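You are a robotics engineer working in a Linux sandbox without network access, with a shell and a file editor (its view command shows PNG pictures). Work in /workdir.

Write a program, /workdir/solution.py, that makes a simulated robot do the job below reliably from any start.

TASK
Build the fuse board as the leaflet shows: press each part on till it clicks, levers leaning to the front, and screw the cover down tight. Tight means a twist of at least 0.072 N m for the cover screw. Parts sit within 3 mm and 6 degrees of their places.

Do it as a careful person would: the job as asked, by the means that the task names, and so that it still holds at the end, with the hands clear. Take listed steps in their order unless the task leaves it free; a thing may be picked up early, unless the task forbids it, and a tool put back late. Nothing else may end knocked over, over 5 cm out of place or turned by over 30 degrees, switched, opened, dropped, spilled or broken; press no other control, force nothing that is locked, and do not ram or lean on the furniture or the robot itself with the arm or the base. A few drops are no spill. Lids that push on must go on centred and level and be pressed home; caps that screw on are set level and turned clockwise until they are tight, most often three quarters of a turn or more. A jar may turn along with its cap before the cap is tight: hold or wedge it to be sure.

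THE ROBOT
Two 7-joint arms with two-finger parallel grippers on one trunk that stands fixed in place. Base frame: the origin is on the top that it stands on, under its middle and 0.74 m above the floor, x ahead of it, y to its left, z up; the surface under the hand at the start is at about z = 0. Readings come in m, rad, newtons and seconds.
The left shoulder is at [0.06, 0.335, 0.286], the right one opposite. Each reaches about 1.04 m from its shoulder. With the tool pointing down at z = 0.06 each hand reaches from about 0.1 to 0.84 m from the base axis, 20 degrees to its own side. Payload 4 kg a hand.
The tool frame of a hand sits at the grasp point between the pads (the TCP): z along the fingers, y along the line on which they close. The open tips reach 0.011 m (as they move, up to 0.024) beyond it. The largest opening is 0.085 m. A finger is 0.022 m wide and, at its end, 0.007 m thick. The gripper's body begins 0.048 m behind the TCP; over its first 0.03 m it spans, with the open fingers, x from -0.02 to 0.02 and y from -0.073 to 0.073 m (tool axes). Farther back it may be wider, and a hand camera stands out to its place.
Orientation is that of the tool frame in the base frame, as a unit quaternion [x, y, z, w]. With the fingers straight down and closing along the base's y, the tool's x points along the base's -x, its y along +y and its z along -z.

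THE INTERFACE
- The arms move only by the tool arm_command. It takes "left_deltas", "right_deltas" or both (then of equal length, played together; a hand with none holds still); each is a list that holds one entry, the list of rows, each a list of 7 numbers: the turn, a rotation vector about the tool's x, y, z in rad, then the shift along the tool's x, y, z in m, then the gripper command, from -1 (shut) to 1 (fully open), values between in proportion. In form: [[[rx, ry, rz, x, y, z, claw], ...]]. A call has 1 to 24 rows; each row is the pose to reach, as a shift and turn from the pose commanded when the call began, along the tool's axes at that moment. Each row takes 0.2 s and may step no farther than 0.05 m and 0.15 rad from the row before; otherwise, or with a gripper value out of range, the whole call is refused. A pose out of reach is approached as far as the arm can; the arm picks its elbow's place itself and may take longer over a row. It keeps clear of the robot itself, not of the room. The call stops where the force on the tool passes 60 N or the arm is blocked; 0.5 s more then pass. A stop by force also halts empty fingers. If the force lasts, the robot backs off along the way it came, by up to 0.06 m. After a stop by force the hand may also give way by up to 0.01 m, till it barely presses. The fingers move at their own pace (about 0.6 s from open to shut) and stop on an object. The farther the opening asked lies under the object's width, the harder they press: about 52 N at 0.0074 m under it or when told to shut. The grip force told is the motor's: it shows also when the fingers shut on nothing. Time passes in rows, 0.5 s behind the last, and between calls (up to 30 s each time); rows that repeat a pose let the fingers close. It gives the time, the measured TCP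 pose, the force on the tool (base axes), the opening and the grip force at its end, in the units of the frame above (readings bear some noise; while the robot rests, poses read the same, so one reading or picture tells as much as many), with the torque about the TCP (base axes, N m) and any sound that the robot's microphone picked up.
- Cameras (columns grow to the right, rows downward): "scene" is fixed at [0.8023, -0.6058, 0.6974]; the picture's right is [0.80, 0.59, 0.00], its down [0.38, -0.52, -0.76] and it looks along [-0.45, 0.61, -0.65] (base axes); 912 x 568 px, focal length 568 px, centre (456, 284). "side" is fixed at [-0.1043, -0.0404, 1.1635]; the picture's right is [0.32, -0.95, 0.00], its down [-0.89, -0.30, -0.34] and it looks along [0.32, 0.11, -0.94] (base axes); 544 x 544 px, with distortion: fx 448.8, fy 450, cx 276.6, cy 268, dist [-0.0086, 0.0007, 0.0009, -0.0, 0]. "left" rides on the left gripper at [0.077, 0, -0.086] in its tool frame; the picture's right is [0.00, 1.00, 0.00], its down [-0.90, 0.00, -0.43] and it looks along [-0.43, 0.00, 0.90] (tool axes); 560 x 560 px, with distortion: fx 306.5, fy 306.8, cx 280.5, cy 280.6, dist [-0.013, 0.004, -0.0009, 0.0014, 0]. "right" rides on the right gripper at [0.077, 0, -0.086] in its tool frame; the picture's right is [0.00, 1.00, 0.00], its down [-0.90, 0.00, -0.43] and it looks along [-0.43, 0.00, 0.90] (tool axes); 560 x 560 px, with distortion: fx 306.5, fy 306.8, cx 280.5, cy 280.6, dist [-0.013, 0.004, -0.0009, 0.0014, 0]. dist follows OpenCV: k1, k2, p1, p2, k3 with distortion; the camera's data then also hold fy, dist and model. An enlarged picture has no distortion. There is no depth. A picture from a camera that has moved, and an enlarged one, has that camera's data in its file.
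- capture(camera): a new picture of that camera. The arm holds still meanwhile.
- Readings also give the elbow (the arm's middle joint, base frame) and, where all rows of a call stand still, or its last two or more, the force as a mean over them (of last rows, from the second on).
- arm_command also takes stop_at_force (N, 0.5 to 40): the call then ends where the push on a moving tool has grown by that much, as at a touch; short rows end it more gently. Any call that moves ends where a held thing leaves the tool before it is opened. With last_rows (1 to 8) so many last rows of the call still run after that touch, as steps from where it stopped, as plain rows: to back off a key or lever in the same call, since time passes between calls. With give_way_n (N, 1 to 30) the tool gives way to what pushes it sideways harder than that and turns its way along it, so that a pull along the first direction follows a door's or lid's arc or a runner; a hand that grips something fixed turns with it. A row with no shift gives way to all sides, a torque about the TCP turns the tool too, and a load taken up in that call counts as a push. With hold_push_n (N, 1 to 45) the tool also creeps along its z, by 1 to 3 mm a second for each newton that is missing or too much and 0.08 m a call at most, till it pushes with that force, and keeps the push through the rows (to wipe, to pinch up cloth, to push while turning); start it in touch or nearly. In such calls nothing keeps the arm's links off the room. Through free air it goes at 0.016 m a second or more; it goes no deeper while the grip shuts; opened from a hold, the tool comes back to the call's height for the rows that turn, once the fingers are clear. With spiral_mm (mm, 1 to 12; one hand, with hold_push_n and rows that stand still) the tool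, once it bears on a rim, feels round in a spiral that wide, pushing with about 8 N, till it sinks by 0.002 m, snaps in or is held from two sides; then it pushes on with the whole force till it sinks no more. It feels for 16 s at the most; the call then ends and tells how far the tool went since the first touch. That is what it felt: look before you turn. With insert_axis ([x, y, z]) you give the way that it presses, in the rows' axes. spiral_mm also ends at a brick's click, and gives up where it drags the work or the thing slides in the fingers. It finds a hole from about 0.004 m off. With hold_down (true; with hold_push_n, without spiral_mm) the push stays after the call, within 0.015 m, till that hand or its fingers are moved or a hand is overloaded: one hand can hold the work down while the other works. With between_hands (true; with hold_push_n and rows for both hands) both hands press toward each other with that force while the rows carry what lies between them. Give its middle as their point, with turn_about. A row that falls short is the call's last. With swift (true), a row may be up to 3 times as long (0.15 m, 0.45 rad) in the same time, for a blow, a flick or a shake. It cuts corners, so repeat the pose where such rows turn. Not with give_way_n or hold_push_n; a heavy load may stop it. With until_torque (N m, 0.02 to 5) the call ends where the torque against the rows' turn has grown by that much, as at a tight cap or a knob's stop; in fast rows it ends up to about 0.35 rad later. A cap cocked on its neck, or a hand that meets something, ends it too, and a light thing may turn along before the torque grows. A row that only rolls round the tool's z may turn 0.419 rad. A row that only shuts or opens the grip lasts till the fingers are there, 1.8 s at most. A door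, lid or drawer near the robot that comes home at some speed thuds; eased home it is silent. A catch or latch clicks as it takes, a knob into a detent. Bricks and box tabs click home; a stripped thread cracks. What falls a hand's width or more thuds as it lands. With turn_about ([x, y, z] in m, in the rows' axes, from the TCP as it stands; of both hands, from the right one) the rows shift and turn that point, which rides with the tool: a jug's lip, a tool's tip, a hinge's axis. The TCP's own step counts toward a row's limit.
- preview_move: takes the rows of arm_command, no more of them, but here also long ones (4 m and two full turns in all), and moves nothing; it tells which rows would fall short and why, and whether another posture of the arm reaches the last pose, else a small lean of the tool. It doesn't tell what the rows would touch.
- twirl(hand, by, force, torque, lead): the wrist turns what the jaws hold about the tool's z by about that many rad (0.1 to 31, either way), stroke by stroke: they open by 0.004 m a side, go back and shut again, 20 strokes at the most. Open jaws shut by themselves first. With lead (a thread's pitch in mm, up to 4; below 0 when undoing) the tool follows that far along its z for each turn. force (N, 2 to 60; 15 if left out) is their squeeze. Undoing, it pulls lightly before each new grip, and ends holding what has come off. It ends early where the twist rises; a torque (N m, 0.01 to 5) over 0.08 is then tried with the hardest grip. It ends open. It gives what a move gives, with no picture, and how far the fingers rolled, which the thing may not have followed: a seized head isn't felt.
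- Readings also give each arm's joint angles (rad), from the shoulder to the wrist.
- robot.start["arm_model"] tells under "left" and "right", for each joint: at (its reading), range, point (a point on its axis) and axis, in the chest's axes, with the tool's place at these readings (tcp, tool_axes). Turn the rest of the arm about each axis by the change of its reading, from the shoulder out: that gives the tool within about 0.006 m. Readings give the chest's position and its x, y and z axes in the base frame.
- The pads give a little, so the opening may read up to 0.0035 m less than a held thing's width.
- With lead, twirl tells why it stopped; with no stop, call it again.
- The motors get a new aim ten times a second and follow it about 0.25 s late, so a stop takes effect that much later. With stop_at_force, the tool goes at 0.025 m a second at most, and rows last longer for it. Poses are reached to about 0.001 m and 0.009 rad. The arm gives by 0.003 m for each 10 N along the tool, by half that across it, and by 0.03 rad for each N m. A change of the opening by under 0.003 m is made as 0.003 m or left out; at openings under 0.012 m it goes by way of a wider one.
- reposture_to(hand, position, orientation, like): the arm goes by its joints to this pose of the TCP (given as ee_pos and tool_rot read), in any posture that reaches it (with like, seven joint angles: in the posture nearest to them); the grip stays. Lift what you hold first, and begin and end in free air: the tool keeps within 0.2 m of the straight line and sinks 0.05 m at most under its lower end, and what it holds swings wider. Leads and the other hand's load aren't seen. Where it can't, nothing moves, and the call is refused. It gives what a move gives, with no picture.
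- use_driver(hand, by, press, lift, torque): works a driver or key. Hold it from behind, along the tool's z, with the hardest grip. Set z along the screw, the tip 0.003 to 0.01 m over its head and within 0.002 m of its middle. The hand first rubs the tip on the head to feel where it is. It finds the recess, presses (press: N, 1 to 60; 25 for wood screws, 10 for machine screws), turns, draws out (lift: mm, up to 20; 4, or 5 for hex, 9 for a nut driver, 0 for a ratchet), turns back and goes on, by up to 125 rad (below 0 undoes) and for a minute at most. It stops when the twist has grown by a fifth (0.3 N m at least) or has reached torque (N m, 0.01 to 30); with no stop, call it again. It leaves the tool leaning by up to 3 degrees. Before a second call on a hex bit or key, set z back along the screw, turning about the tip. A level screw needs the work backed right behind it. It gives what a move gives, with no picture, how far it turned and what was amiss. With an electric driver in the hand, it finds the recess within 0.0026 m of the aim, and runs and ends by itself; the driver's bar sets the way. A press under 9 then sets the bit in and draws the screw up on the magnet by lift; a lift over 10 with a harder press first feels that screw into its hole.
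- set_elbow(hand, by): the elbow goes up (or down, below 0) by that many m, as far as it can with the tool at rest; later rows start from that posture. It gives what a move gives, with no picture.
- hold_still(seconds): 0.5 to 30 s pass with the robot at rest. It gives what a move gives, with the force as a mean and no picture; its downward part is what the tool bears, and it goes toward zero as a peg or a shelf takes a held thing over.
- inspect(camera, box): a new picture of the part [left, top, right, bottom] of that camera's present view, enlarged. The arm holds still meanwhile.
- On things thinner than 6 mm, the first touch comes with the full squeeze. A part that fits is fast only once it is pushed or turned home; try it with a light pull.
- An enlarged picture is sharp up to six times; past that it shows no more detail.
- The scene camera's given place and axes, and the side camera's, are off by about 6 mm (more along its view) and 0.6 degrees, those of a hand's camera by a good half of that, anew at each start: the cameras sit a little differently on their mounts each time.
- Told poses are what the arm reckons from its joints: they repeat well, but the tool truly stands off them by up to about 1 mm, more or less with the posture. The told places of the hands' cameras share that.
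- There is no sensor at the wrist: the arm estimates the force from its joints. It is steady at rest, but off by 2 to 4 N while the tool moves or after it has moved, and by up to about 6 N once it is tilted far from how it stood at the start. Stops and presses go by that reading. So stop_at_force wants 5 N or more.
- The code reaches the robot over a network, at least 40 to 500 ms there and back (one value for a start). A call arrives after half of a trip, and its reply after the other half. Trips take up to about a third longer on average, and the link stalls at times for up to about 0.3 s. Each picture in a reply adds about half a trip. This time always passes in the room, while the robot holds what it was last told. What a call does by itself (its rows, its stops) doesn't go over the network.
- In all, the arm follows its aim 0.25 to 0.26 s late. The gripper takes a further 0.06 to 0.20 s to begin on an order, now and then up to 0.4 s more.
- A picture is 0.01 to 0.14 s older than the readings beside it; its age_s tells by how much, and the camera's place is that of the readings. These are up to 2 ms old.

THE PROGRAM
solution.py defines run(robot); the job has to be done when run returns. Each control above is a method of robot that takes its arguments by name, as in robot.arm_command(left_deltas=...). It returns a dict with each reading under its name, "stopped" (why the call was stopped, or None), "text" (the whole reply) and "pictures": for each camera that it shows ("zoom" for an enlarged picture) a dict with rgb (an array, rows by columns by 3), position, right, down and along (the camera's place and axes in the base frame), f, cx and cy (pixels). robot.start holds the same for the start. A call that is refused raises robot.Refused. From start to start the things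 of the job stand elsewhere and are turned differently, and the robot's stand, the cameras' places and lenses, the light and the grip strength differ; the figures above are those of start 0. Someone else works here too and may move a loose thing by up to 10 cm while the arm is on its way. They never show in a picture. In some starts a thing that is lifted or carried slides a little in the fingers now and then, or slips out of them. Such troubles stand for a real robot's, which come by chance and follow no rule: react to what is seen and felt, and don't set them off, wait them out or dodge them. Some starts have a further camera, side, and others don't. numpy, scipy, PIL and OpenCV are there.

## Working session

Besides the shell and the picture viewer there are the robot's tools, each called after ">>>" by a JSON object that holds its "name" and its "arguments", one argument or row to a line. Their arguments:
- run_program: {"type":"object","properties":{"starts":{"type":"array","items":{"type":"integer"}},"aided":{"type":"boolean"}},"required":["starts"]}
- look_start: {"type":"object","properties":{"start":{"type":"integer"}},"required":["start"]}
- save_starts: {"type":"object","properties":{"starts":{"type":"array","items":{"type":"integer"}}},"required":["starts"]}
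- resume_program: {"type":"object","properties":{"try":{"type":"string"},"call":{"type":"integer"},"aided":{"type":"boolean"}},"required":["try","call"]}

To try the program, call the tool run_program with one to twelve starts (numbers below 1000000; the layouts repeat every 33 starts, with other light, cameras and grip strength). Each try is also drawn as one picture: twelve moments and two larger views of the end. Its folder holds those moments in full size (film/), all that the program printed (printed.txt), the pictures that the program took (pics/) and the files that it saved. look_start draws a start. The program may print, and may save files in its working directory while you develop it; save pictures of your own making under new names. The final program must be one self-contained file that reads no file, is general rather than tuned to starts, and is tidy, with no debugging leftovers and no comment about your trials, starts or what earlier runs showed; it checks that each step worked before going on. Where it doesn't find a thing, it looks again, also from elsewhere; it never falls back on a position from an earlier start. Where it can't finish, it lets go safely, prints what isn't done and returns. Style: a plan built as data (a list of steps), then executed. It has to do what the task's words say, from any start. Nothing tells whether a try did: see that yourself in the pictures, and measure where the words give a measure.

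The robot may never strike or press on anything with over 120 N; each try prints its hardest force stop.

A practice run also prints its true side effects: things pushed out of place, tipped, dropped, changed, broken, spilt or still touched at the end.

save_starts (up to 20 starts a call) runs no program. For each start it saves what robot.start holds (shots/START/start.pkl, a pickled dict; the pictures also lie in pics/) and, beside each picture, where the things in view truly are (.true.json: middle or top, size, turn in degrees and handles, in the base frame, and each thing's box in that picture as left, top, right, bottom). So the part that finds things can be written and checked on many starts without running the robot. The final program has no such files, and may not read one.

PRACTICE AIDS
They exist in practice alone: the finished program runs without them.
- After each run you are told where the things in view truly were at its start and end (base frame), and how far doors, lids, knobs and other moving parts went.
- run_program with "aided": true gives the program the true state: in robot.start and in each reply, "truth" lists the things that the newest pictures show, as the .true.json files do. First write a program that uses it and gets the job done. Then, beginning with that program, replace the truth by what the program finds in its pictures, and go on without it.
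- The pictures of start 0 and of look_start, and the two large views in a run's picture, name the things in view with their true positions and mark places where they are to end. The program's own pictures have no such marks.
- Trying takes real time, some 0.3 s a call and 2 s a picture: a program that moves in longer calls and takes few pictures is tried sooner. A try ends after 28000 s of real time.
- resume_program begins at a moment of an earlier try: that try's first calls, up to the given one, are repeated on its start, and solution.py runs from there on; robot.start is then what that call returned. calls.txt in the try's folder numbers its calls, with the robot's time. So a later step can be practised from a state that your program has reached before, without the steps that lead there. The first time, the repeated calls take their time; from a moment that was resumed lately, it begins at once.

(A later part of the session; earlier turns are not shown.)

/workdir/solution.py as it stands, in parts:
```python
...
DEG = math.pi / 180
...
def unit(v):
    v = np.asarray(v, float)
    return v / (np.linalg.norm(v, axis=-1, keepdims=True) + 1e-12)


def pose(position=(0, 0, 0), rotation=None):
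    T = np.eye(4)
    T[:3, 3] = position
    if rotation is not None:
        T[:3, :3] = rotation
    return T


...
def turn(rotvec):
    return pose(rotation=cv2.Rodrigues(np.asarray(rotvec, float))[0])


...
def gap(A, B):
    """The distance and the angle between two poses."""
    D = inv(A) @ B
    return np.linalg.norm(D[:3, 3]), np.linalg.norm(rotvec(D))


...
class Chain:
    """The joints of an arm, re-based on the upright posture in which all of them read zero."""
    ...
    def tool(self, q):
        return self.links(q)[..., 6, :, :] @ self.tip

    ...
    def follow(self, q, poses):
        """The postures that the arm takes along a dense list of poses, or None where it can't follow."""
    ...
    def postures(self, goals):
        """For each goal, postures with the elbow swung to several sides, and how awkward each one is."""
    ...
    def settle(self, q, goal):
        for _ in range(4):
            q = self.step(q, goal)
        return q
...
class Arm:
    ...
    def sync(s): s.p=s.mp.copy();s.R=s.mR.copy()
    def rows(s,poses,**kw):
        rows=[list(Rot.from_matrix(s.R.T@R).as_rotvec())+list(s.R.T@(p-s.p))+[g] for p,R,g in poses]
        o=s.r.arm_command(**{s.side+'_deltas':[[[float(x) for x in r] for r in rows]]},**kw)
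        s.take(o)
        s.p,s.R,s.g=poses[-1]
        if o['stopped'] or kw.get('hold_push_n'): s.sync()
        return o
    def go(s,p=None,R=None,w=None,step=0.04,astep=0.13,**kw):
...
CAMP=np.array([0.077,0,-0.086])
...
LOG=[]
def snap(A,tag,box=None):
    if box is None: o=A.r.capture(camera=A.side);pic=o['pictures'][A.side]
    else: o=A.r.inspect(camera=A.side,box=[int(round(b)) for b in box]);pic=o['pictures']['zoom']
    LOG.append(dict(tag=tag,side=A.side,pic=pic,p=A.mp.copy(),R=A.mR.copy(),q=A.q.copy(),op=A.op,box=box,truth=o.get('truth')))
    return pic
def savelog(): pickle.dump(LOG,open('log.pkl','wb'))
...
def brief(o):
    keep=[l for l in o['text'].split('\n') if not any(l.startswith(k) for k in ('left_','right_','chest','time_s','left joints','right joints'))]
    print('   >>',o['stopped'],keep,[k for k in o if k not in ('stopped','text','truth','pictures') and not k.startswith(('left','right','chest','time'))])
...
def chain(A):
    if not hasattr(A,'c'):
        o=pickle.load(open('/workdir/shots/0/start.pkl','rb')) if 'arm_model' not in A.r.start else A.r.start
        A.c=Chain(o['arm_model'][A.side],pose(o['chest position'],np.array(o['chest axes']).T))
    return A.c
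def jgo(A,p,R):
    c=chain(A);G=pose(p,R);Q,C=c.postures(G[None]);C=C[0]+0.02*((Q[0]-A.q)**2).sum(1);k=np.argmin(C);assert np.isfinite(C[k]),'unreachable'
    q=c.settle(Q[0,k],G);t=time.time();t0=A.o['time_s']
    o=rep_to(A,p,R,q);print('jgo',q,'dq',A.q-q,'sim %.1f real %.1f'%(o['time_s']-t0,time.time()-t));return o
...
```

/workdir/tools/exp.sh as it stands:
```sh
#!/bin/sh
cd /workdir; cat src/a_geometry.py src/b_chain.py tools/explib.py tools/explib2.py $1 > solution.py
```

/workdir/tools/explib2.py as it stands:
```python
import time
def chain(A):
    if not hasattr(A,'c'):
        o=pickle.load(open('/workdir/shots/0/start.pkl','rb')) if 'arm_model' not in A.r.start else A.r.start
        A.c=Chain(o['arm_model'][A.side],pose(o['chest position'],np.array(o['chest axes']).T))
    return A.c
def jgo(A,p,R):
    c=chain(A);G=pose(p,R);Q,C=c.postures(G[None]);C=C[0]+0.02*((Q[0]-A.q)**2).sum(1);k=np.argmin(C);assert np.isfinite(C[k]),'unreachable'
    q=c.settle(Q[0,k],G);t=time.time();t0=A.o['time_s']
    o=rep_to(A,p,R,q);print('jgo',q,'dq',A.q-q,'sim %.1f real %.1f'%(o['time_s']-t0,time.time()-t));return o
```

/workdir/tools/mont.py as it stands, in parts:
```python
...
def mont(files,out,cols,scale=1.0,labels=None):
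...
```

View /workdir/tmp/a.png

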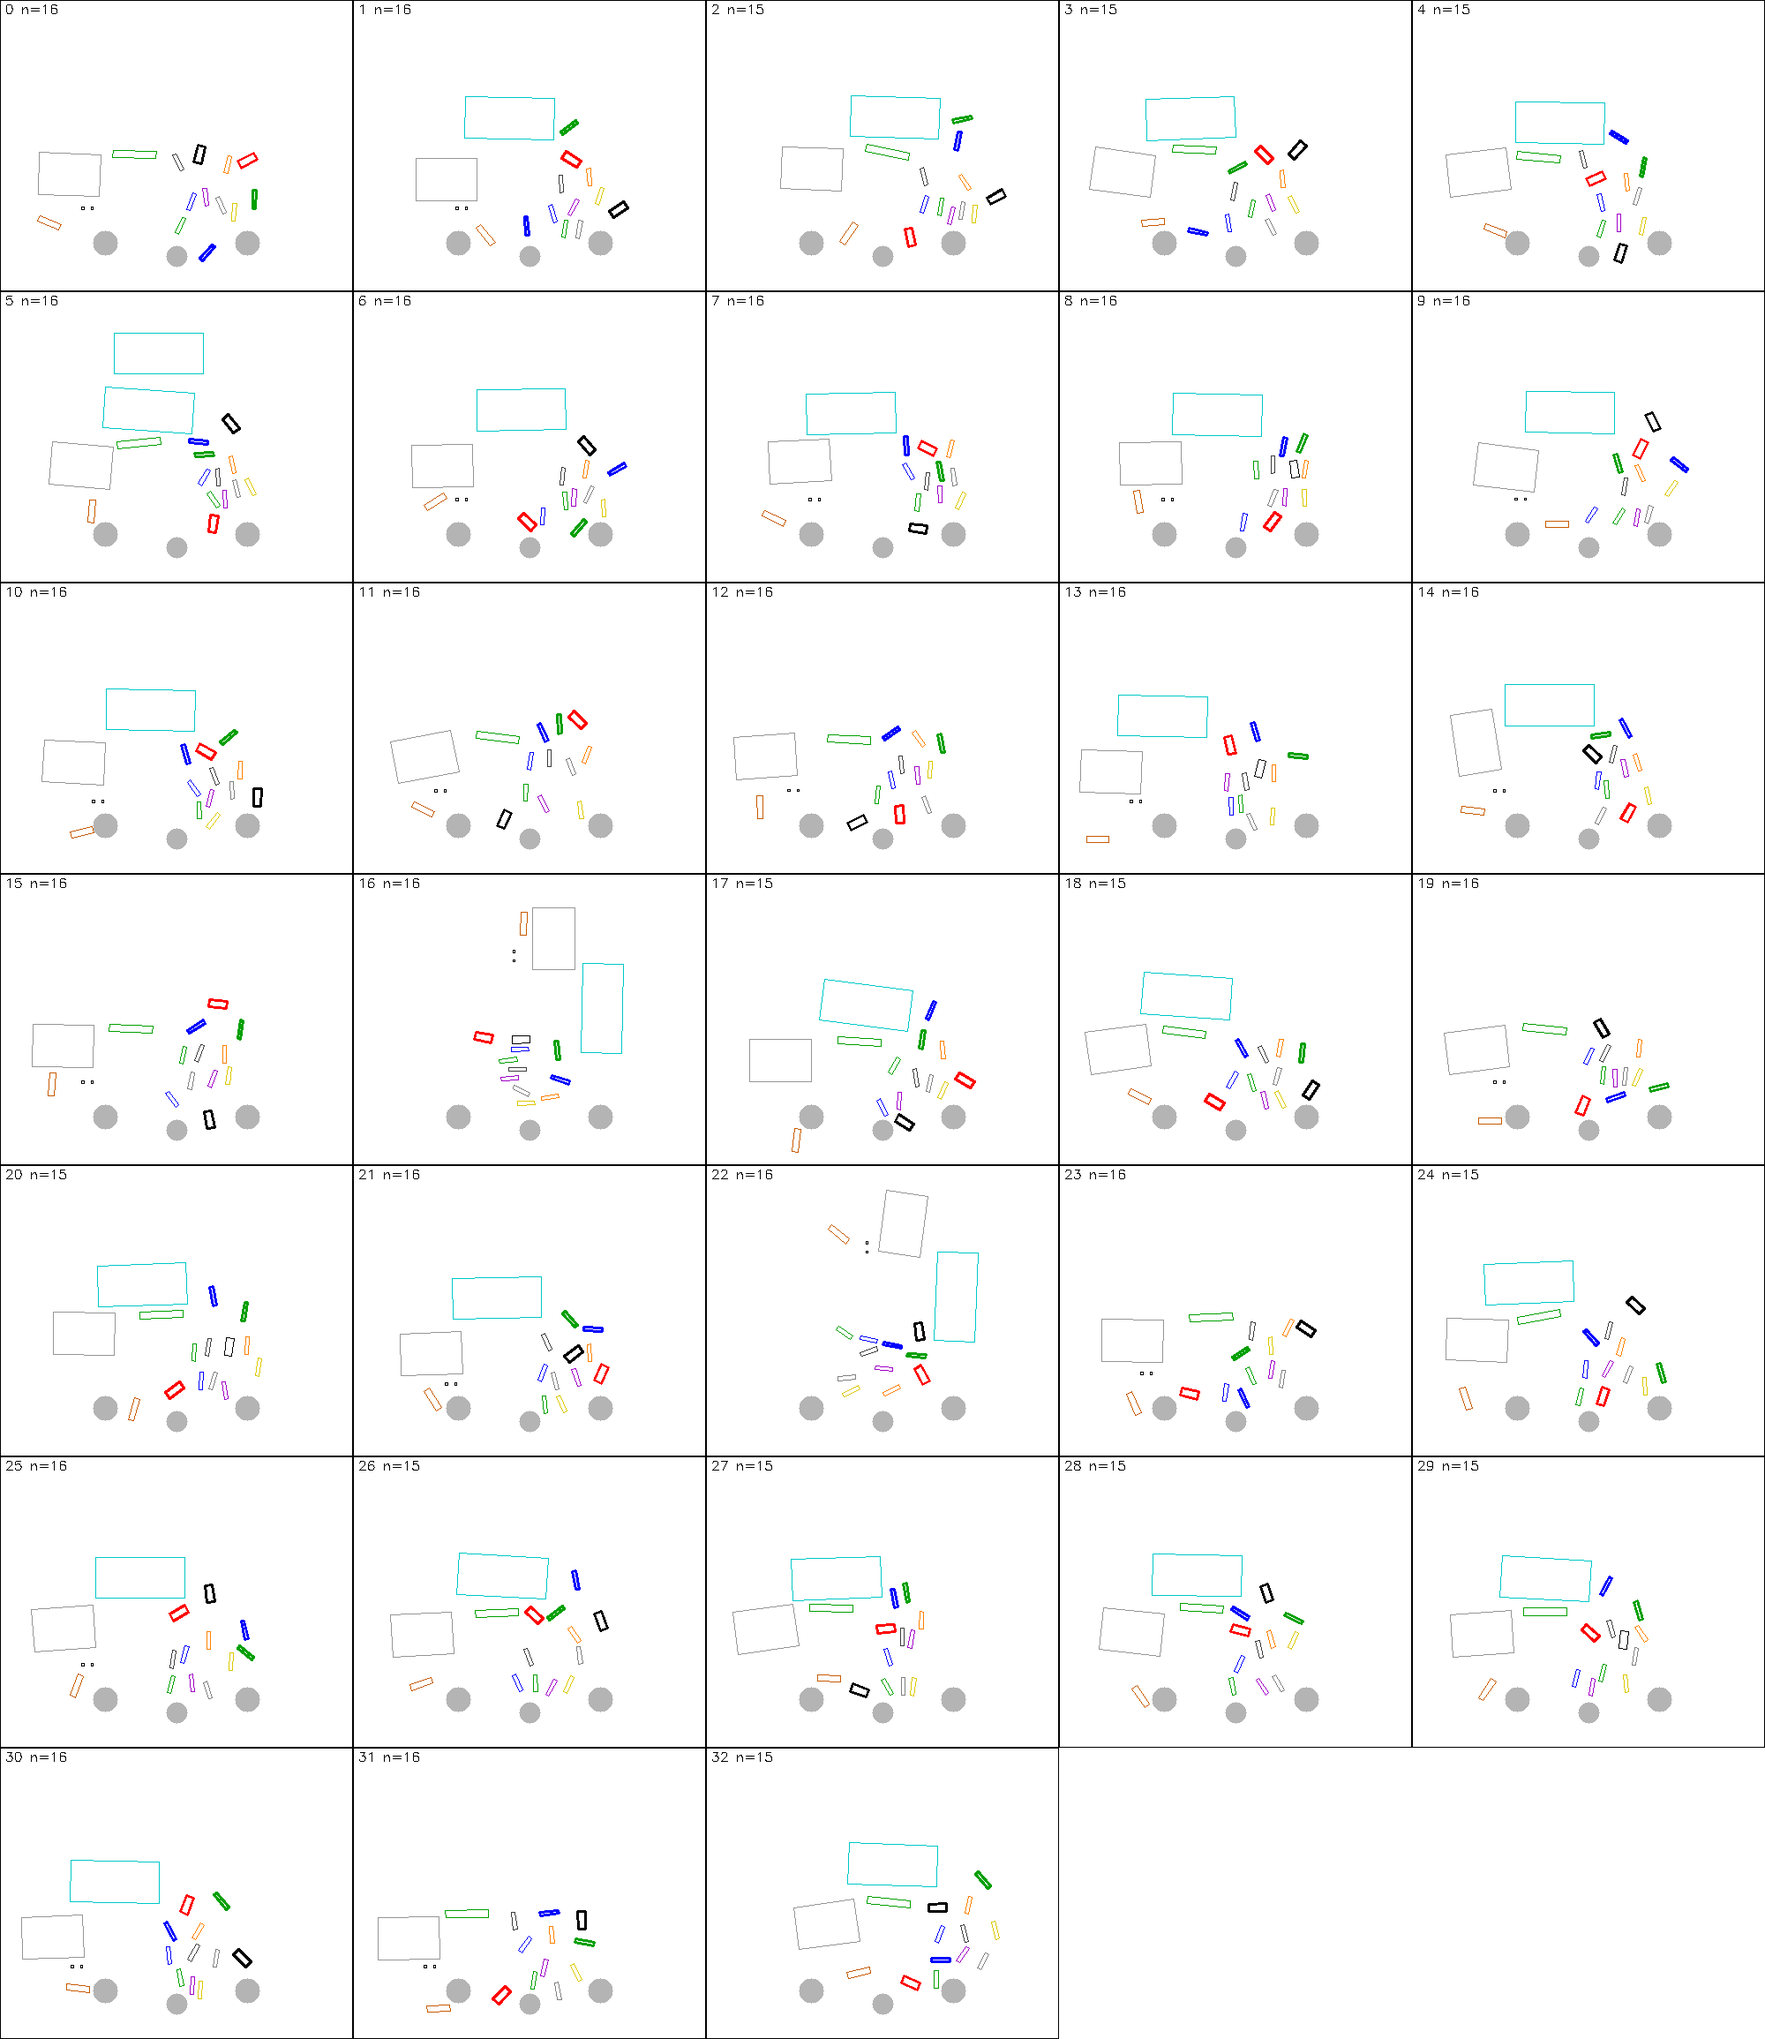

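```bash
cd /workdir; cat > tmp/e4.py <<'E'
def eyepose(eye,target,heading):
    d=unit(np.array(target,float)-eye);x=np.array([math.cos(heading),math.sin(heading),0]);y=unit(np.cross(d,x));
    return pose(eye,np.c_[np.cross(y,d),y,d])@turn(Y*8*DEG)@pose(-CAMP)
def route(c,q,G):
    Q,C=c.postures(G[None]);C=C[0]+0.1*((Q[0]-q)**2).sum(1)
    for k in np.argsort(C)[:6]:
        if not np.isfinite(C[k]): break
        qq=c.settle(Q[0,k],G);D=c.tool(q+np.linspace(0,1,200)[:,None]*(qq-q))
        P=[D[0]]
        for a,b in zip(D[1:],D[2:]):
            d,r=gap(P[-1],b)
            if d>0.046 or r>0.14: P.append(a)
        P=np.array(P[1:]+[G]);F=c.follow(q,P)
        if F is not None and P[:,2,3].min()>min(G[2,3],D[0,2,3])-0.03: return P,F
    return None,None
def goto(A,G):
    P,F=route(chain(A),A.q,G)
    if P is None: print('no route');jgo(A,G[:3,3],G[:3,:3]);return
    for i in range(0,len(P),24):
        A.sync();o=A.rows([(T[:3,3],T[:3,:3],A.g) for T in P[i:i+24]])
        if o['stopped'] or 'reach' in o['text']: brief(o)
VIEWS=[('L',(.40,.56,.52),(.22,.52,0),30,'l1'),('R',(.38,-.13,.52),(.2,-.13,0),20,'r1'),('R',(.47,-.25,.52),(.48,-.25,0),10,'r2'),('R',(.36,-.16,.33),(.28,-.16,0),25,'rc'),('R',(.42,-.45,.52),(.3,-.35,0),-15,'r3'),
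 ('L',(.46,.42,.52),(.47,.42,0),10,'l2'),('L',(.40,.13,.52),(.24,.13,0),-25,'l3'),('L',(.39,.13,.31),(.31,.13,0),-25,'lc'),('L',(.55,.08,.56),(.78,0,0),-20,'l4')]
def run(robot):
    t=time.time();L=Arm(robot,'left');R=Arm(robot,'right');LOG.append(dict(tag='start',start={k:v for k,v in robot.start.items() if k!='pictures'}))
    for A in (L,R):
        o=A.go(w=0);print('grip',o[A.side+'_gripper_force'],o[A.side+'_opening']);A.go(w=0.085)
    for a,eye,tg,h,tag in VIEWS:
        A=L if a=='L' else R
        goto(A,eyepose(np.array(eye),tg,h*DEG));snap(A,tag);LOG[-1]['qs']=dict(left=A.o['left_joint angles'],right=A.o['right_joint angles'])
    savelog();print('wall',t,time.time(),'sim',A.o['time_s'])
E
tools/exp.sh tmp/e4.py; cat > tmp/t.py <<'E'
import sys;sys.path.insert(0,'/workdir')
from solution import *
for s in (0,5,16,22):
    o=pickle.load(open(f'shots/{s}/start.pkl','rb'));ch=pose(o['chest position'],np.array(o['chest axes']).T)
    C={k[0].upper():Chain(o['arm_model'][k],ch) for k in('left','right')};q={k[0].upper():np.array(o[k+'_joint angles']) for k in('left','right')}
    print(o['left_ee_pos'],o['right_ee_pos'])
    for a,eye,tg,h,tag in VIEWS:
        G=eyepose(np.array(eye),tg,h*DEG);P,F=route(C[a],q[a],G)
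        if P is None: print(tag,'none');continue
        q[a]=F[-1]
        if s==0:print(tag,len(P),G[:3,3],F[-1],P[:,2,3].min())
print(C['L'].limits,C['L'].upper,C['L'].fore,C['L'].hand,C['L'].shoulder,C['L'].points)
E
python tmp/t.py
```

```text
[0.4309, 0.1596, 0.349] [0.4074, -0.2133, 0.3695]
l1 29 [0.317  0.5207 0.45  ] [-0.4132  0.1519  0.1569  1.2572  0.0947  1.9137  0.0613] 0.35145770410470534
r1 22 [ 0.292  -0.1531  0.449 ] [-0.1176  0.0966 -0.6959  1.3479 -0.0949  1.8608 -0.2423] 0.36786531833781244
r2 4 [ 0.4086 -0.2612  0.4229] [-0.3334 -0.0039 -0.5229  1.5038  0.0039  1.4827 -0.0153] 0.42292116628931337
rc 6 [ 0.2811 -0.1878  0.2505] [-0.2018  0.0427 -0.6647  2.031  -0.0848  1.1514  0.0138] 0.2504739715012052
r3 8 [ 0.3383 -0.4183  0.4448] [-0.6475  0.0625 -0.247   1.3708 -0.0944  1.8503  0.1258] 0.27667860629221286
l2 4 [0.3986 0.4088 0.4229] [-0.2527 -0.0342 -0.0071  1.5341 -0.0149  1.4839  0.0713] 0.42292116628931337
l3 6 [0.3166 0.1582 0.4454] [ 0.1339  0.0977 -0.3673  1.337  -0.1052  1.8346 -0.0779] 0.4249539239677331
lc 5 [0.31   0.1579 0.2316] [ 0.1522  0.1621 -0.3799  1.9691 -0.0631  1.1015 -0.0576] 0.23163401052391755
l4 8 [0.5308 0.0878 0.4464] [ 0.2481  0.1496 -0.3422  1.4044  0.1961  1.0645 -0.2704] 0.252191688405615
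[0.536, 0.0902, 0.2956] [0.4599, -0.2899, 0.3374]
[0.4286, 0.1666, 0.3254] [0.4255, -0.1734, 0.3226]
[0.3662, 0.0852, 0.3604] [0.5125, -0.3305, 0.2784]
[[-3.0543  3.0543]
 [-2.1991  2.1991]
 [-3.0543  3.0543]
 [ 0.0349  2.5307]
 [-3.0543  3.0543]
 [-2.042   2.042 ]
 [-3.0543  3.0543]] 0.4207403123809315 0.3143536781230647 0.3095004942375983 [0.06   0.33   0.2858] [[0.06   0.33   0.1575]
 [0.06   0.3354 0.2858]
 [0.0599 0.3417 0.4962]
 [0.06   0.3353 0.7065]
 [0.06   0.329  0.915 ]
 [0.06   0.3288 1.0209]
 [0.0601 0.3286 1.1883]]
```

```bash
cd /workdir; sed -i "s/o=A.go(w=0);print/o=A.go([A.p[0],A.p[1],0.44],w=0);o=A.go(w=0);print/" tmp/e4.py; tools/exp.sh tmp/e4.py
```

```text
(no output)
```

>>> {"name": "run_program", "arguments": {
  "starts": [0,1,16],
  "aided": true
}}

```text
start 0: the program ran to its end; ended at 38 s after 25 calls; force stops 0; side effects: none; picture: runs/017_start0/film.png
truly, at the start (base frame, m): fuse board cover middle [0.384, 0.505, 0.025], turned 88.0 degrees; blank module middle [0.442, -0.008, 0.036], turned -65.0 degrees; green breaker middle [0.142, -0.018, 0.041], turned -115.0 degrees; yellow breaker middle [0.206, -0.271, 0.041], turned -95.0 degrees; grey breaker middle [0.24, -0.212, 0.041], turned -66.0 degrees; blue breaker middle [0.255, -0.07, 0.041], turned -110.0 degrees; purple breaker middle [0.279, -0.138, 0.041], turned -84.0 degrees; earth leakage trip middle [0.479, -0.109, 0.018], turned -103.0 degrees; surge module middle [0.431, -0.243, 0.037], turned -104.0 degrees; main isolator middle [0.451, -0.336, 0.018], turned -152.0 degrees; busbar middle [0.157, 0.599, 0.01], turned -113.0 degrees; green terminal bar middle [0.267, -0.368, 0.008], turned -2.0 degrees; blue terminal bar middle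 [0.016, -0.146, 0.008], turned -44.0 degrees; cover screw middle [0.225, 0.442, 0.016], turned -90.0 degrees; cover screw middle [0.225, 0.398, 0.016], turned -90.0 degrees; green screwdriver middle [0.478, 0.198, 0.015], turned -91.0 degrees
truly, at the end (base frame, m): fuse board cover middle [0.384, 0.505, 0.025], turned 88.0 degrees; blank module middle [0.442, -0.008, 0.036], turned -65.0 degrees; green breaker middle [0.142, -0.018, 0.041], turned -115.0 degrees; yellow breaker middle [0.206, -0.271, 0.041], turned -95.0 degrees; grey breaker middle [0.24, -0.212, 0.041], turned -66.0 degrees; blue breaker middle [0.255, -0.07, 0.041], turned -110.0 degrees; purple breaker middle [0.279, -0.138, 0.041], turned -84.0 degrees; earth leakage trip middle [0.479, -0.109, 0.018], turned -103.0 degrees; surge module middle [0.431, -0.243, 0.037], turned -104.0 degrees; main isolator middle [0.451, -0.336, 0.018], turned -152.0 degrees; busbar middle [0.157, 0.599, 0.01], turned -113.0 degrees; green terminal bar middle [0.267, -0.368, 0.008], turned -2.0 degrees; blue terminal bar middle [0.016, -0.146, 0.008], turned -44.0 degrees; leaflet middle [0.635, 0.287, 0.133], turned -97.0 degrees
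grip 42.3 0.0
grip 42.3 0.0
wall 1798495040.632535 1798495071.74277 sim 37.8

start 1: the program ran to its end; ended at 38 s after 25 calls; force stops 0; side effects: none; picture: runs/017_start1/film.png
truly, at the start (base frame, m): fuse board cover middle [0.362, 0.391, 0.025], turned -90.0 degrees; blank module middle [0.341, -0.151, 0.036], turned -87.0 degrees; green breaker middle [0.128, -0.168, 0.041], turned -99.0 degrees; yellow breaker middle [0.283, -0.331, 0.041], turned -109.0 degrees; grey breaker middle [0.125, -0.235, 0.041], turned -99.0 degrees; blue breaker middle [0.2, -0.111, 0.041], turned -71.0 degrees; purple breaker middle [0.229, -0.208, 0.041], turned -120.0 degrees; earth leakage trip middle [0.219, -0.421, 0.018], turned -146.0 degrees; surge module middle [0.372, -0.282, 0.037], turned -86.0 degrees; main isolator middle [0.455, -0.198, 0.018], turned -32.0 degrees; busbar middle [0.098, 0.208, 0.01], turned 40.0 degrees; green terminal bar middle [0.607, -0.187, 0.008], turned -53.0 degrees; blue terminal bar middle [0.141, 0.013, 0.008], turned 5.0 degrees; cover screw middle [0.225, 0.342, 0.016], turned -90.0 degrees; cover screw middle [0.225, 0.298, 0.016], turned -90.0 degrees; leaflet middle [0.65, 0.093, 0.133], turned -91.0 degrees
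truly, at the end (base frame, m): fuse board cover middle [0.362, 0.391, 0.025], turned -90.0 degrees; blank module middle [0.341, -0.151, 0.036], turned -87.0 degrees; green breaker middle [0.128, -0.168, 0.041], turned -99.0 degrees; yellow breaker middle [0.283, -0.331, 0.041], turned -109.0 degrees; grey breaker middle [0.125, -0.235, 0.041], turned -99.0 degrees; blue breaker middle [0.2, -0.111, 0.041], turned -71.0 degrees; purple breaker middle [0.229, -0.208, 0.041], turned -120.0 degrees; earth leakage trip middle [0.219, -0.421, 0.018], turned -146.0 degrees; surge module middle [0.372, -0.282, 0.037], turned -86.0 degrees; main isolator middle [0.455, -0.198, 0.018], turned -32.0 degrees; busbar middle [0.098, 0.208, 0.01], turned 40.0 degrees; green terminal bar middle [0.607, -0.187, 0.008], turned -53.0 degrees; blue terminal bar middle [0.141, 0.013, 0.008], turned 5.0 degrees; cover screw middle [0.225, 0.342, 0.016], turned -90.0 degrees; cover screw middle [0.225, 0.298, 0.016], turned -90.0 degrees; leaflet middle [0.65, 0.093, 0.133], turned -91.0 degrees
grip 47.1 0.0
grip 48.1 0.0
wall 1798495040.390983 1798495071.8787644 sim 37.5

start 16: the program ran to its end; ended at 33 s after 25 calls; force stops 0; side effects: none; picture: runs/017_start16/film.png
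truly, at the start (base frame, m): fuse board cover middle [0.902, -0.116, 0.025], turned 180.0 degrees; blank module middle [0.285, 0.055, 0.036], turned -179.0 degrees; green breaker middle [0.328, 0.1, 0.041], turned -173.0 degrees; yellow breaker middle [0.126, 0.016, 0.041], turned -178.0 degrees; grey breaker middle [0.183, 0.038, 0.041], turned 154.0 degrees; blue breaker middle [0.38, 0.045, 0.041], turned -178.0 degrees; purple breaker middle [0.242, 0.093, 0.041], turned -175.0 degrees; earth leakage trip middle [0.426, 0.04, 0.041], turned 1.0 degrees; surge module middle [0.154, -0.097, 0.037], turned -172.0 degrees; main isolator middle [0.437, 0.216, 0.018], turned -11.0 degrees; busbar middle [0.972, 0.027, 0.01], turned -1.0 degrees; green terminal bar middle [0.376, -0.132, 0.008], turned 6.0 degrees; blue terminal bar middle [0.237, -0.147, 0.008], turned 72.0 degrees; cover screw middle [0.842, 0.074, 0.016], turned -180.0 degrees; cover screw middle [0.798, 0.074, 0.016], turned -180.0 degrees; leaflet middle [0.572, -0.343, 0.133], turned 179.0 degrees
truly, at the end (base frame, m): fuse board cover middle [0.902, -0.116, 0.025], turned 180.0 degrees; blank module middle [0.285, 0.055, 0.036], turned -179.0 degrees; green breaker middle [0.328, 0.1, 0.041], turned -173.0 degrees; yellow breaker middle [0.126, 0.016, 0.041], turned -178.0 degrees; grey breaker middle [0.183, 0.038, 0.041], turned 154.0 degrees; blue breaker middle [0.38, 0.045, 0.041], turned -178.0 degrees; purple breaker middle [0.242, 0.093, 0.041], turned -175.0 degrees; earth leakage trip middle [0.426, 0.04, 0.041], turned 1.0 degrees; surge module middle [0.154, -0.097, 0.037], turned -172.0 degrees; main isolator middle [0.437, 0.216, 0.018], turned -11.0 degrees; busbar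 middle [0.972, 0.027, 0.01], turned -1.0 degrees; green terminal bar middle [0.376, -0.132, 0.008], turned 6.0 degrees; blue terminal bar middle [0.237, -0.147, 0.008], turned 72.0 degrees; cover screw middle [0.842, 0.074, 0.016], turned -180.0 degrees; cover screw middle [0.798, 0.074, 0.016], turned -180.0 degrees; leaflet middle [0.572, -0.343, 0.133], turned 179.0 degrees
grip 40.7 0.0
grip 40.4 0.0
wall 1798495040.4258854 1798495069.9761431 sim 32.9
```

```bash
cd /workdir; cat tools/showlog.py tools/mont.py; cat > tools/showlog.py <<'E'
import sys,pickle;sys.path.insert(0,'/workdir/tools')
from mont import mont
L=[l for f in sys.argv[1].split(',') for l in pickle.load(open(f,'rb')) if 'pic' in l];tags=sys.argv[4:]
import cv2
ims=[]
for l in L:
    if not tags or l['tag'] in tags:
        im=l['pic']['rgb'][:,:,::-1].copy();cv2.putText(im,l['tag'],(5,20),0,0.7,(0,255,255),2);ims.append(im)
mont(ims,'/workdir/tmp/a.png',int(sys.argv[2]),float(sys.argv[3]))
E
python tools/showlog.py runs/017_start1/log.pkl 3 1
```

```text
import sys,pickle;sys.path.insert(0,'/workdir/tools')
from mont import *
L=pickle.load(open(sys.argv[1],'rb'))
sel=[i for i,l in enumerate(L) if any(l['tag']==t or (t.endswith('*') and l['tag'].startswith(t[:-1])) or t==str(i) for t in sys.argv[4:])]
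mont([L[i]['pic']['rgb'][:,:,::-1].copy() for i in sel],'/workdir/tmp/a.png',int(sys.argv[2]),float(sys.argv[3]),[f"{i} {L[i]['tag']}" for i in sel])
import sys,cv2,numpy as np
def mont(files,out,cols,scale=1.0,labels=None):
    ims=[cv2.imread(f) if isinstance(f,str) else f for f in files]
    ims=[cv2.resize(i,None,fx=scale,fy=scale,interpolation=cv2.INTER_AREA if scale<1 else cv2.INTER_CUBIC) for i in ims]
    h=max(i.shape[0] for i in ims);w=max(i.shape[1] for i in ims)
    rows=(len(ims)+cols-1)//cols
    M=np.zeros((rows*h,cols*w,3),np.uint8)
    for k,i in enumerate(ims):
        r,c=divmod(k,cols);M[r*h:r*h+i.shape[0],c*w:c*w+i.shape[1]]=i
        if labels: cv2.putText(M,str(labels[k]),(c*w+5,r*h+18),0,0.6,(0,255,255),2)
    cv2.imwrite(out,M)
if __name__=='__main__':
    mont(sys.argv[4:],sys.argv[1],int(sys.argv[2]),float(sys.argv[3]),[f.split('/')[-1][:-4] if 'shots' not in f else f.split('/')[1] for f in sys.argv[4:]])
```

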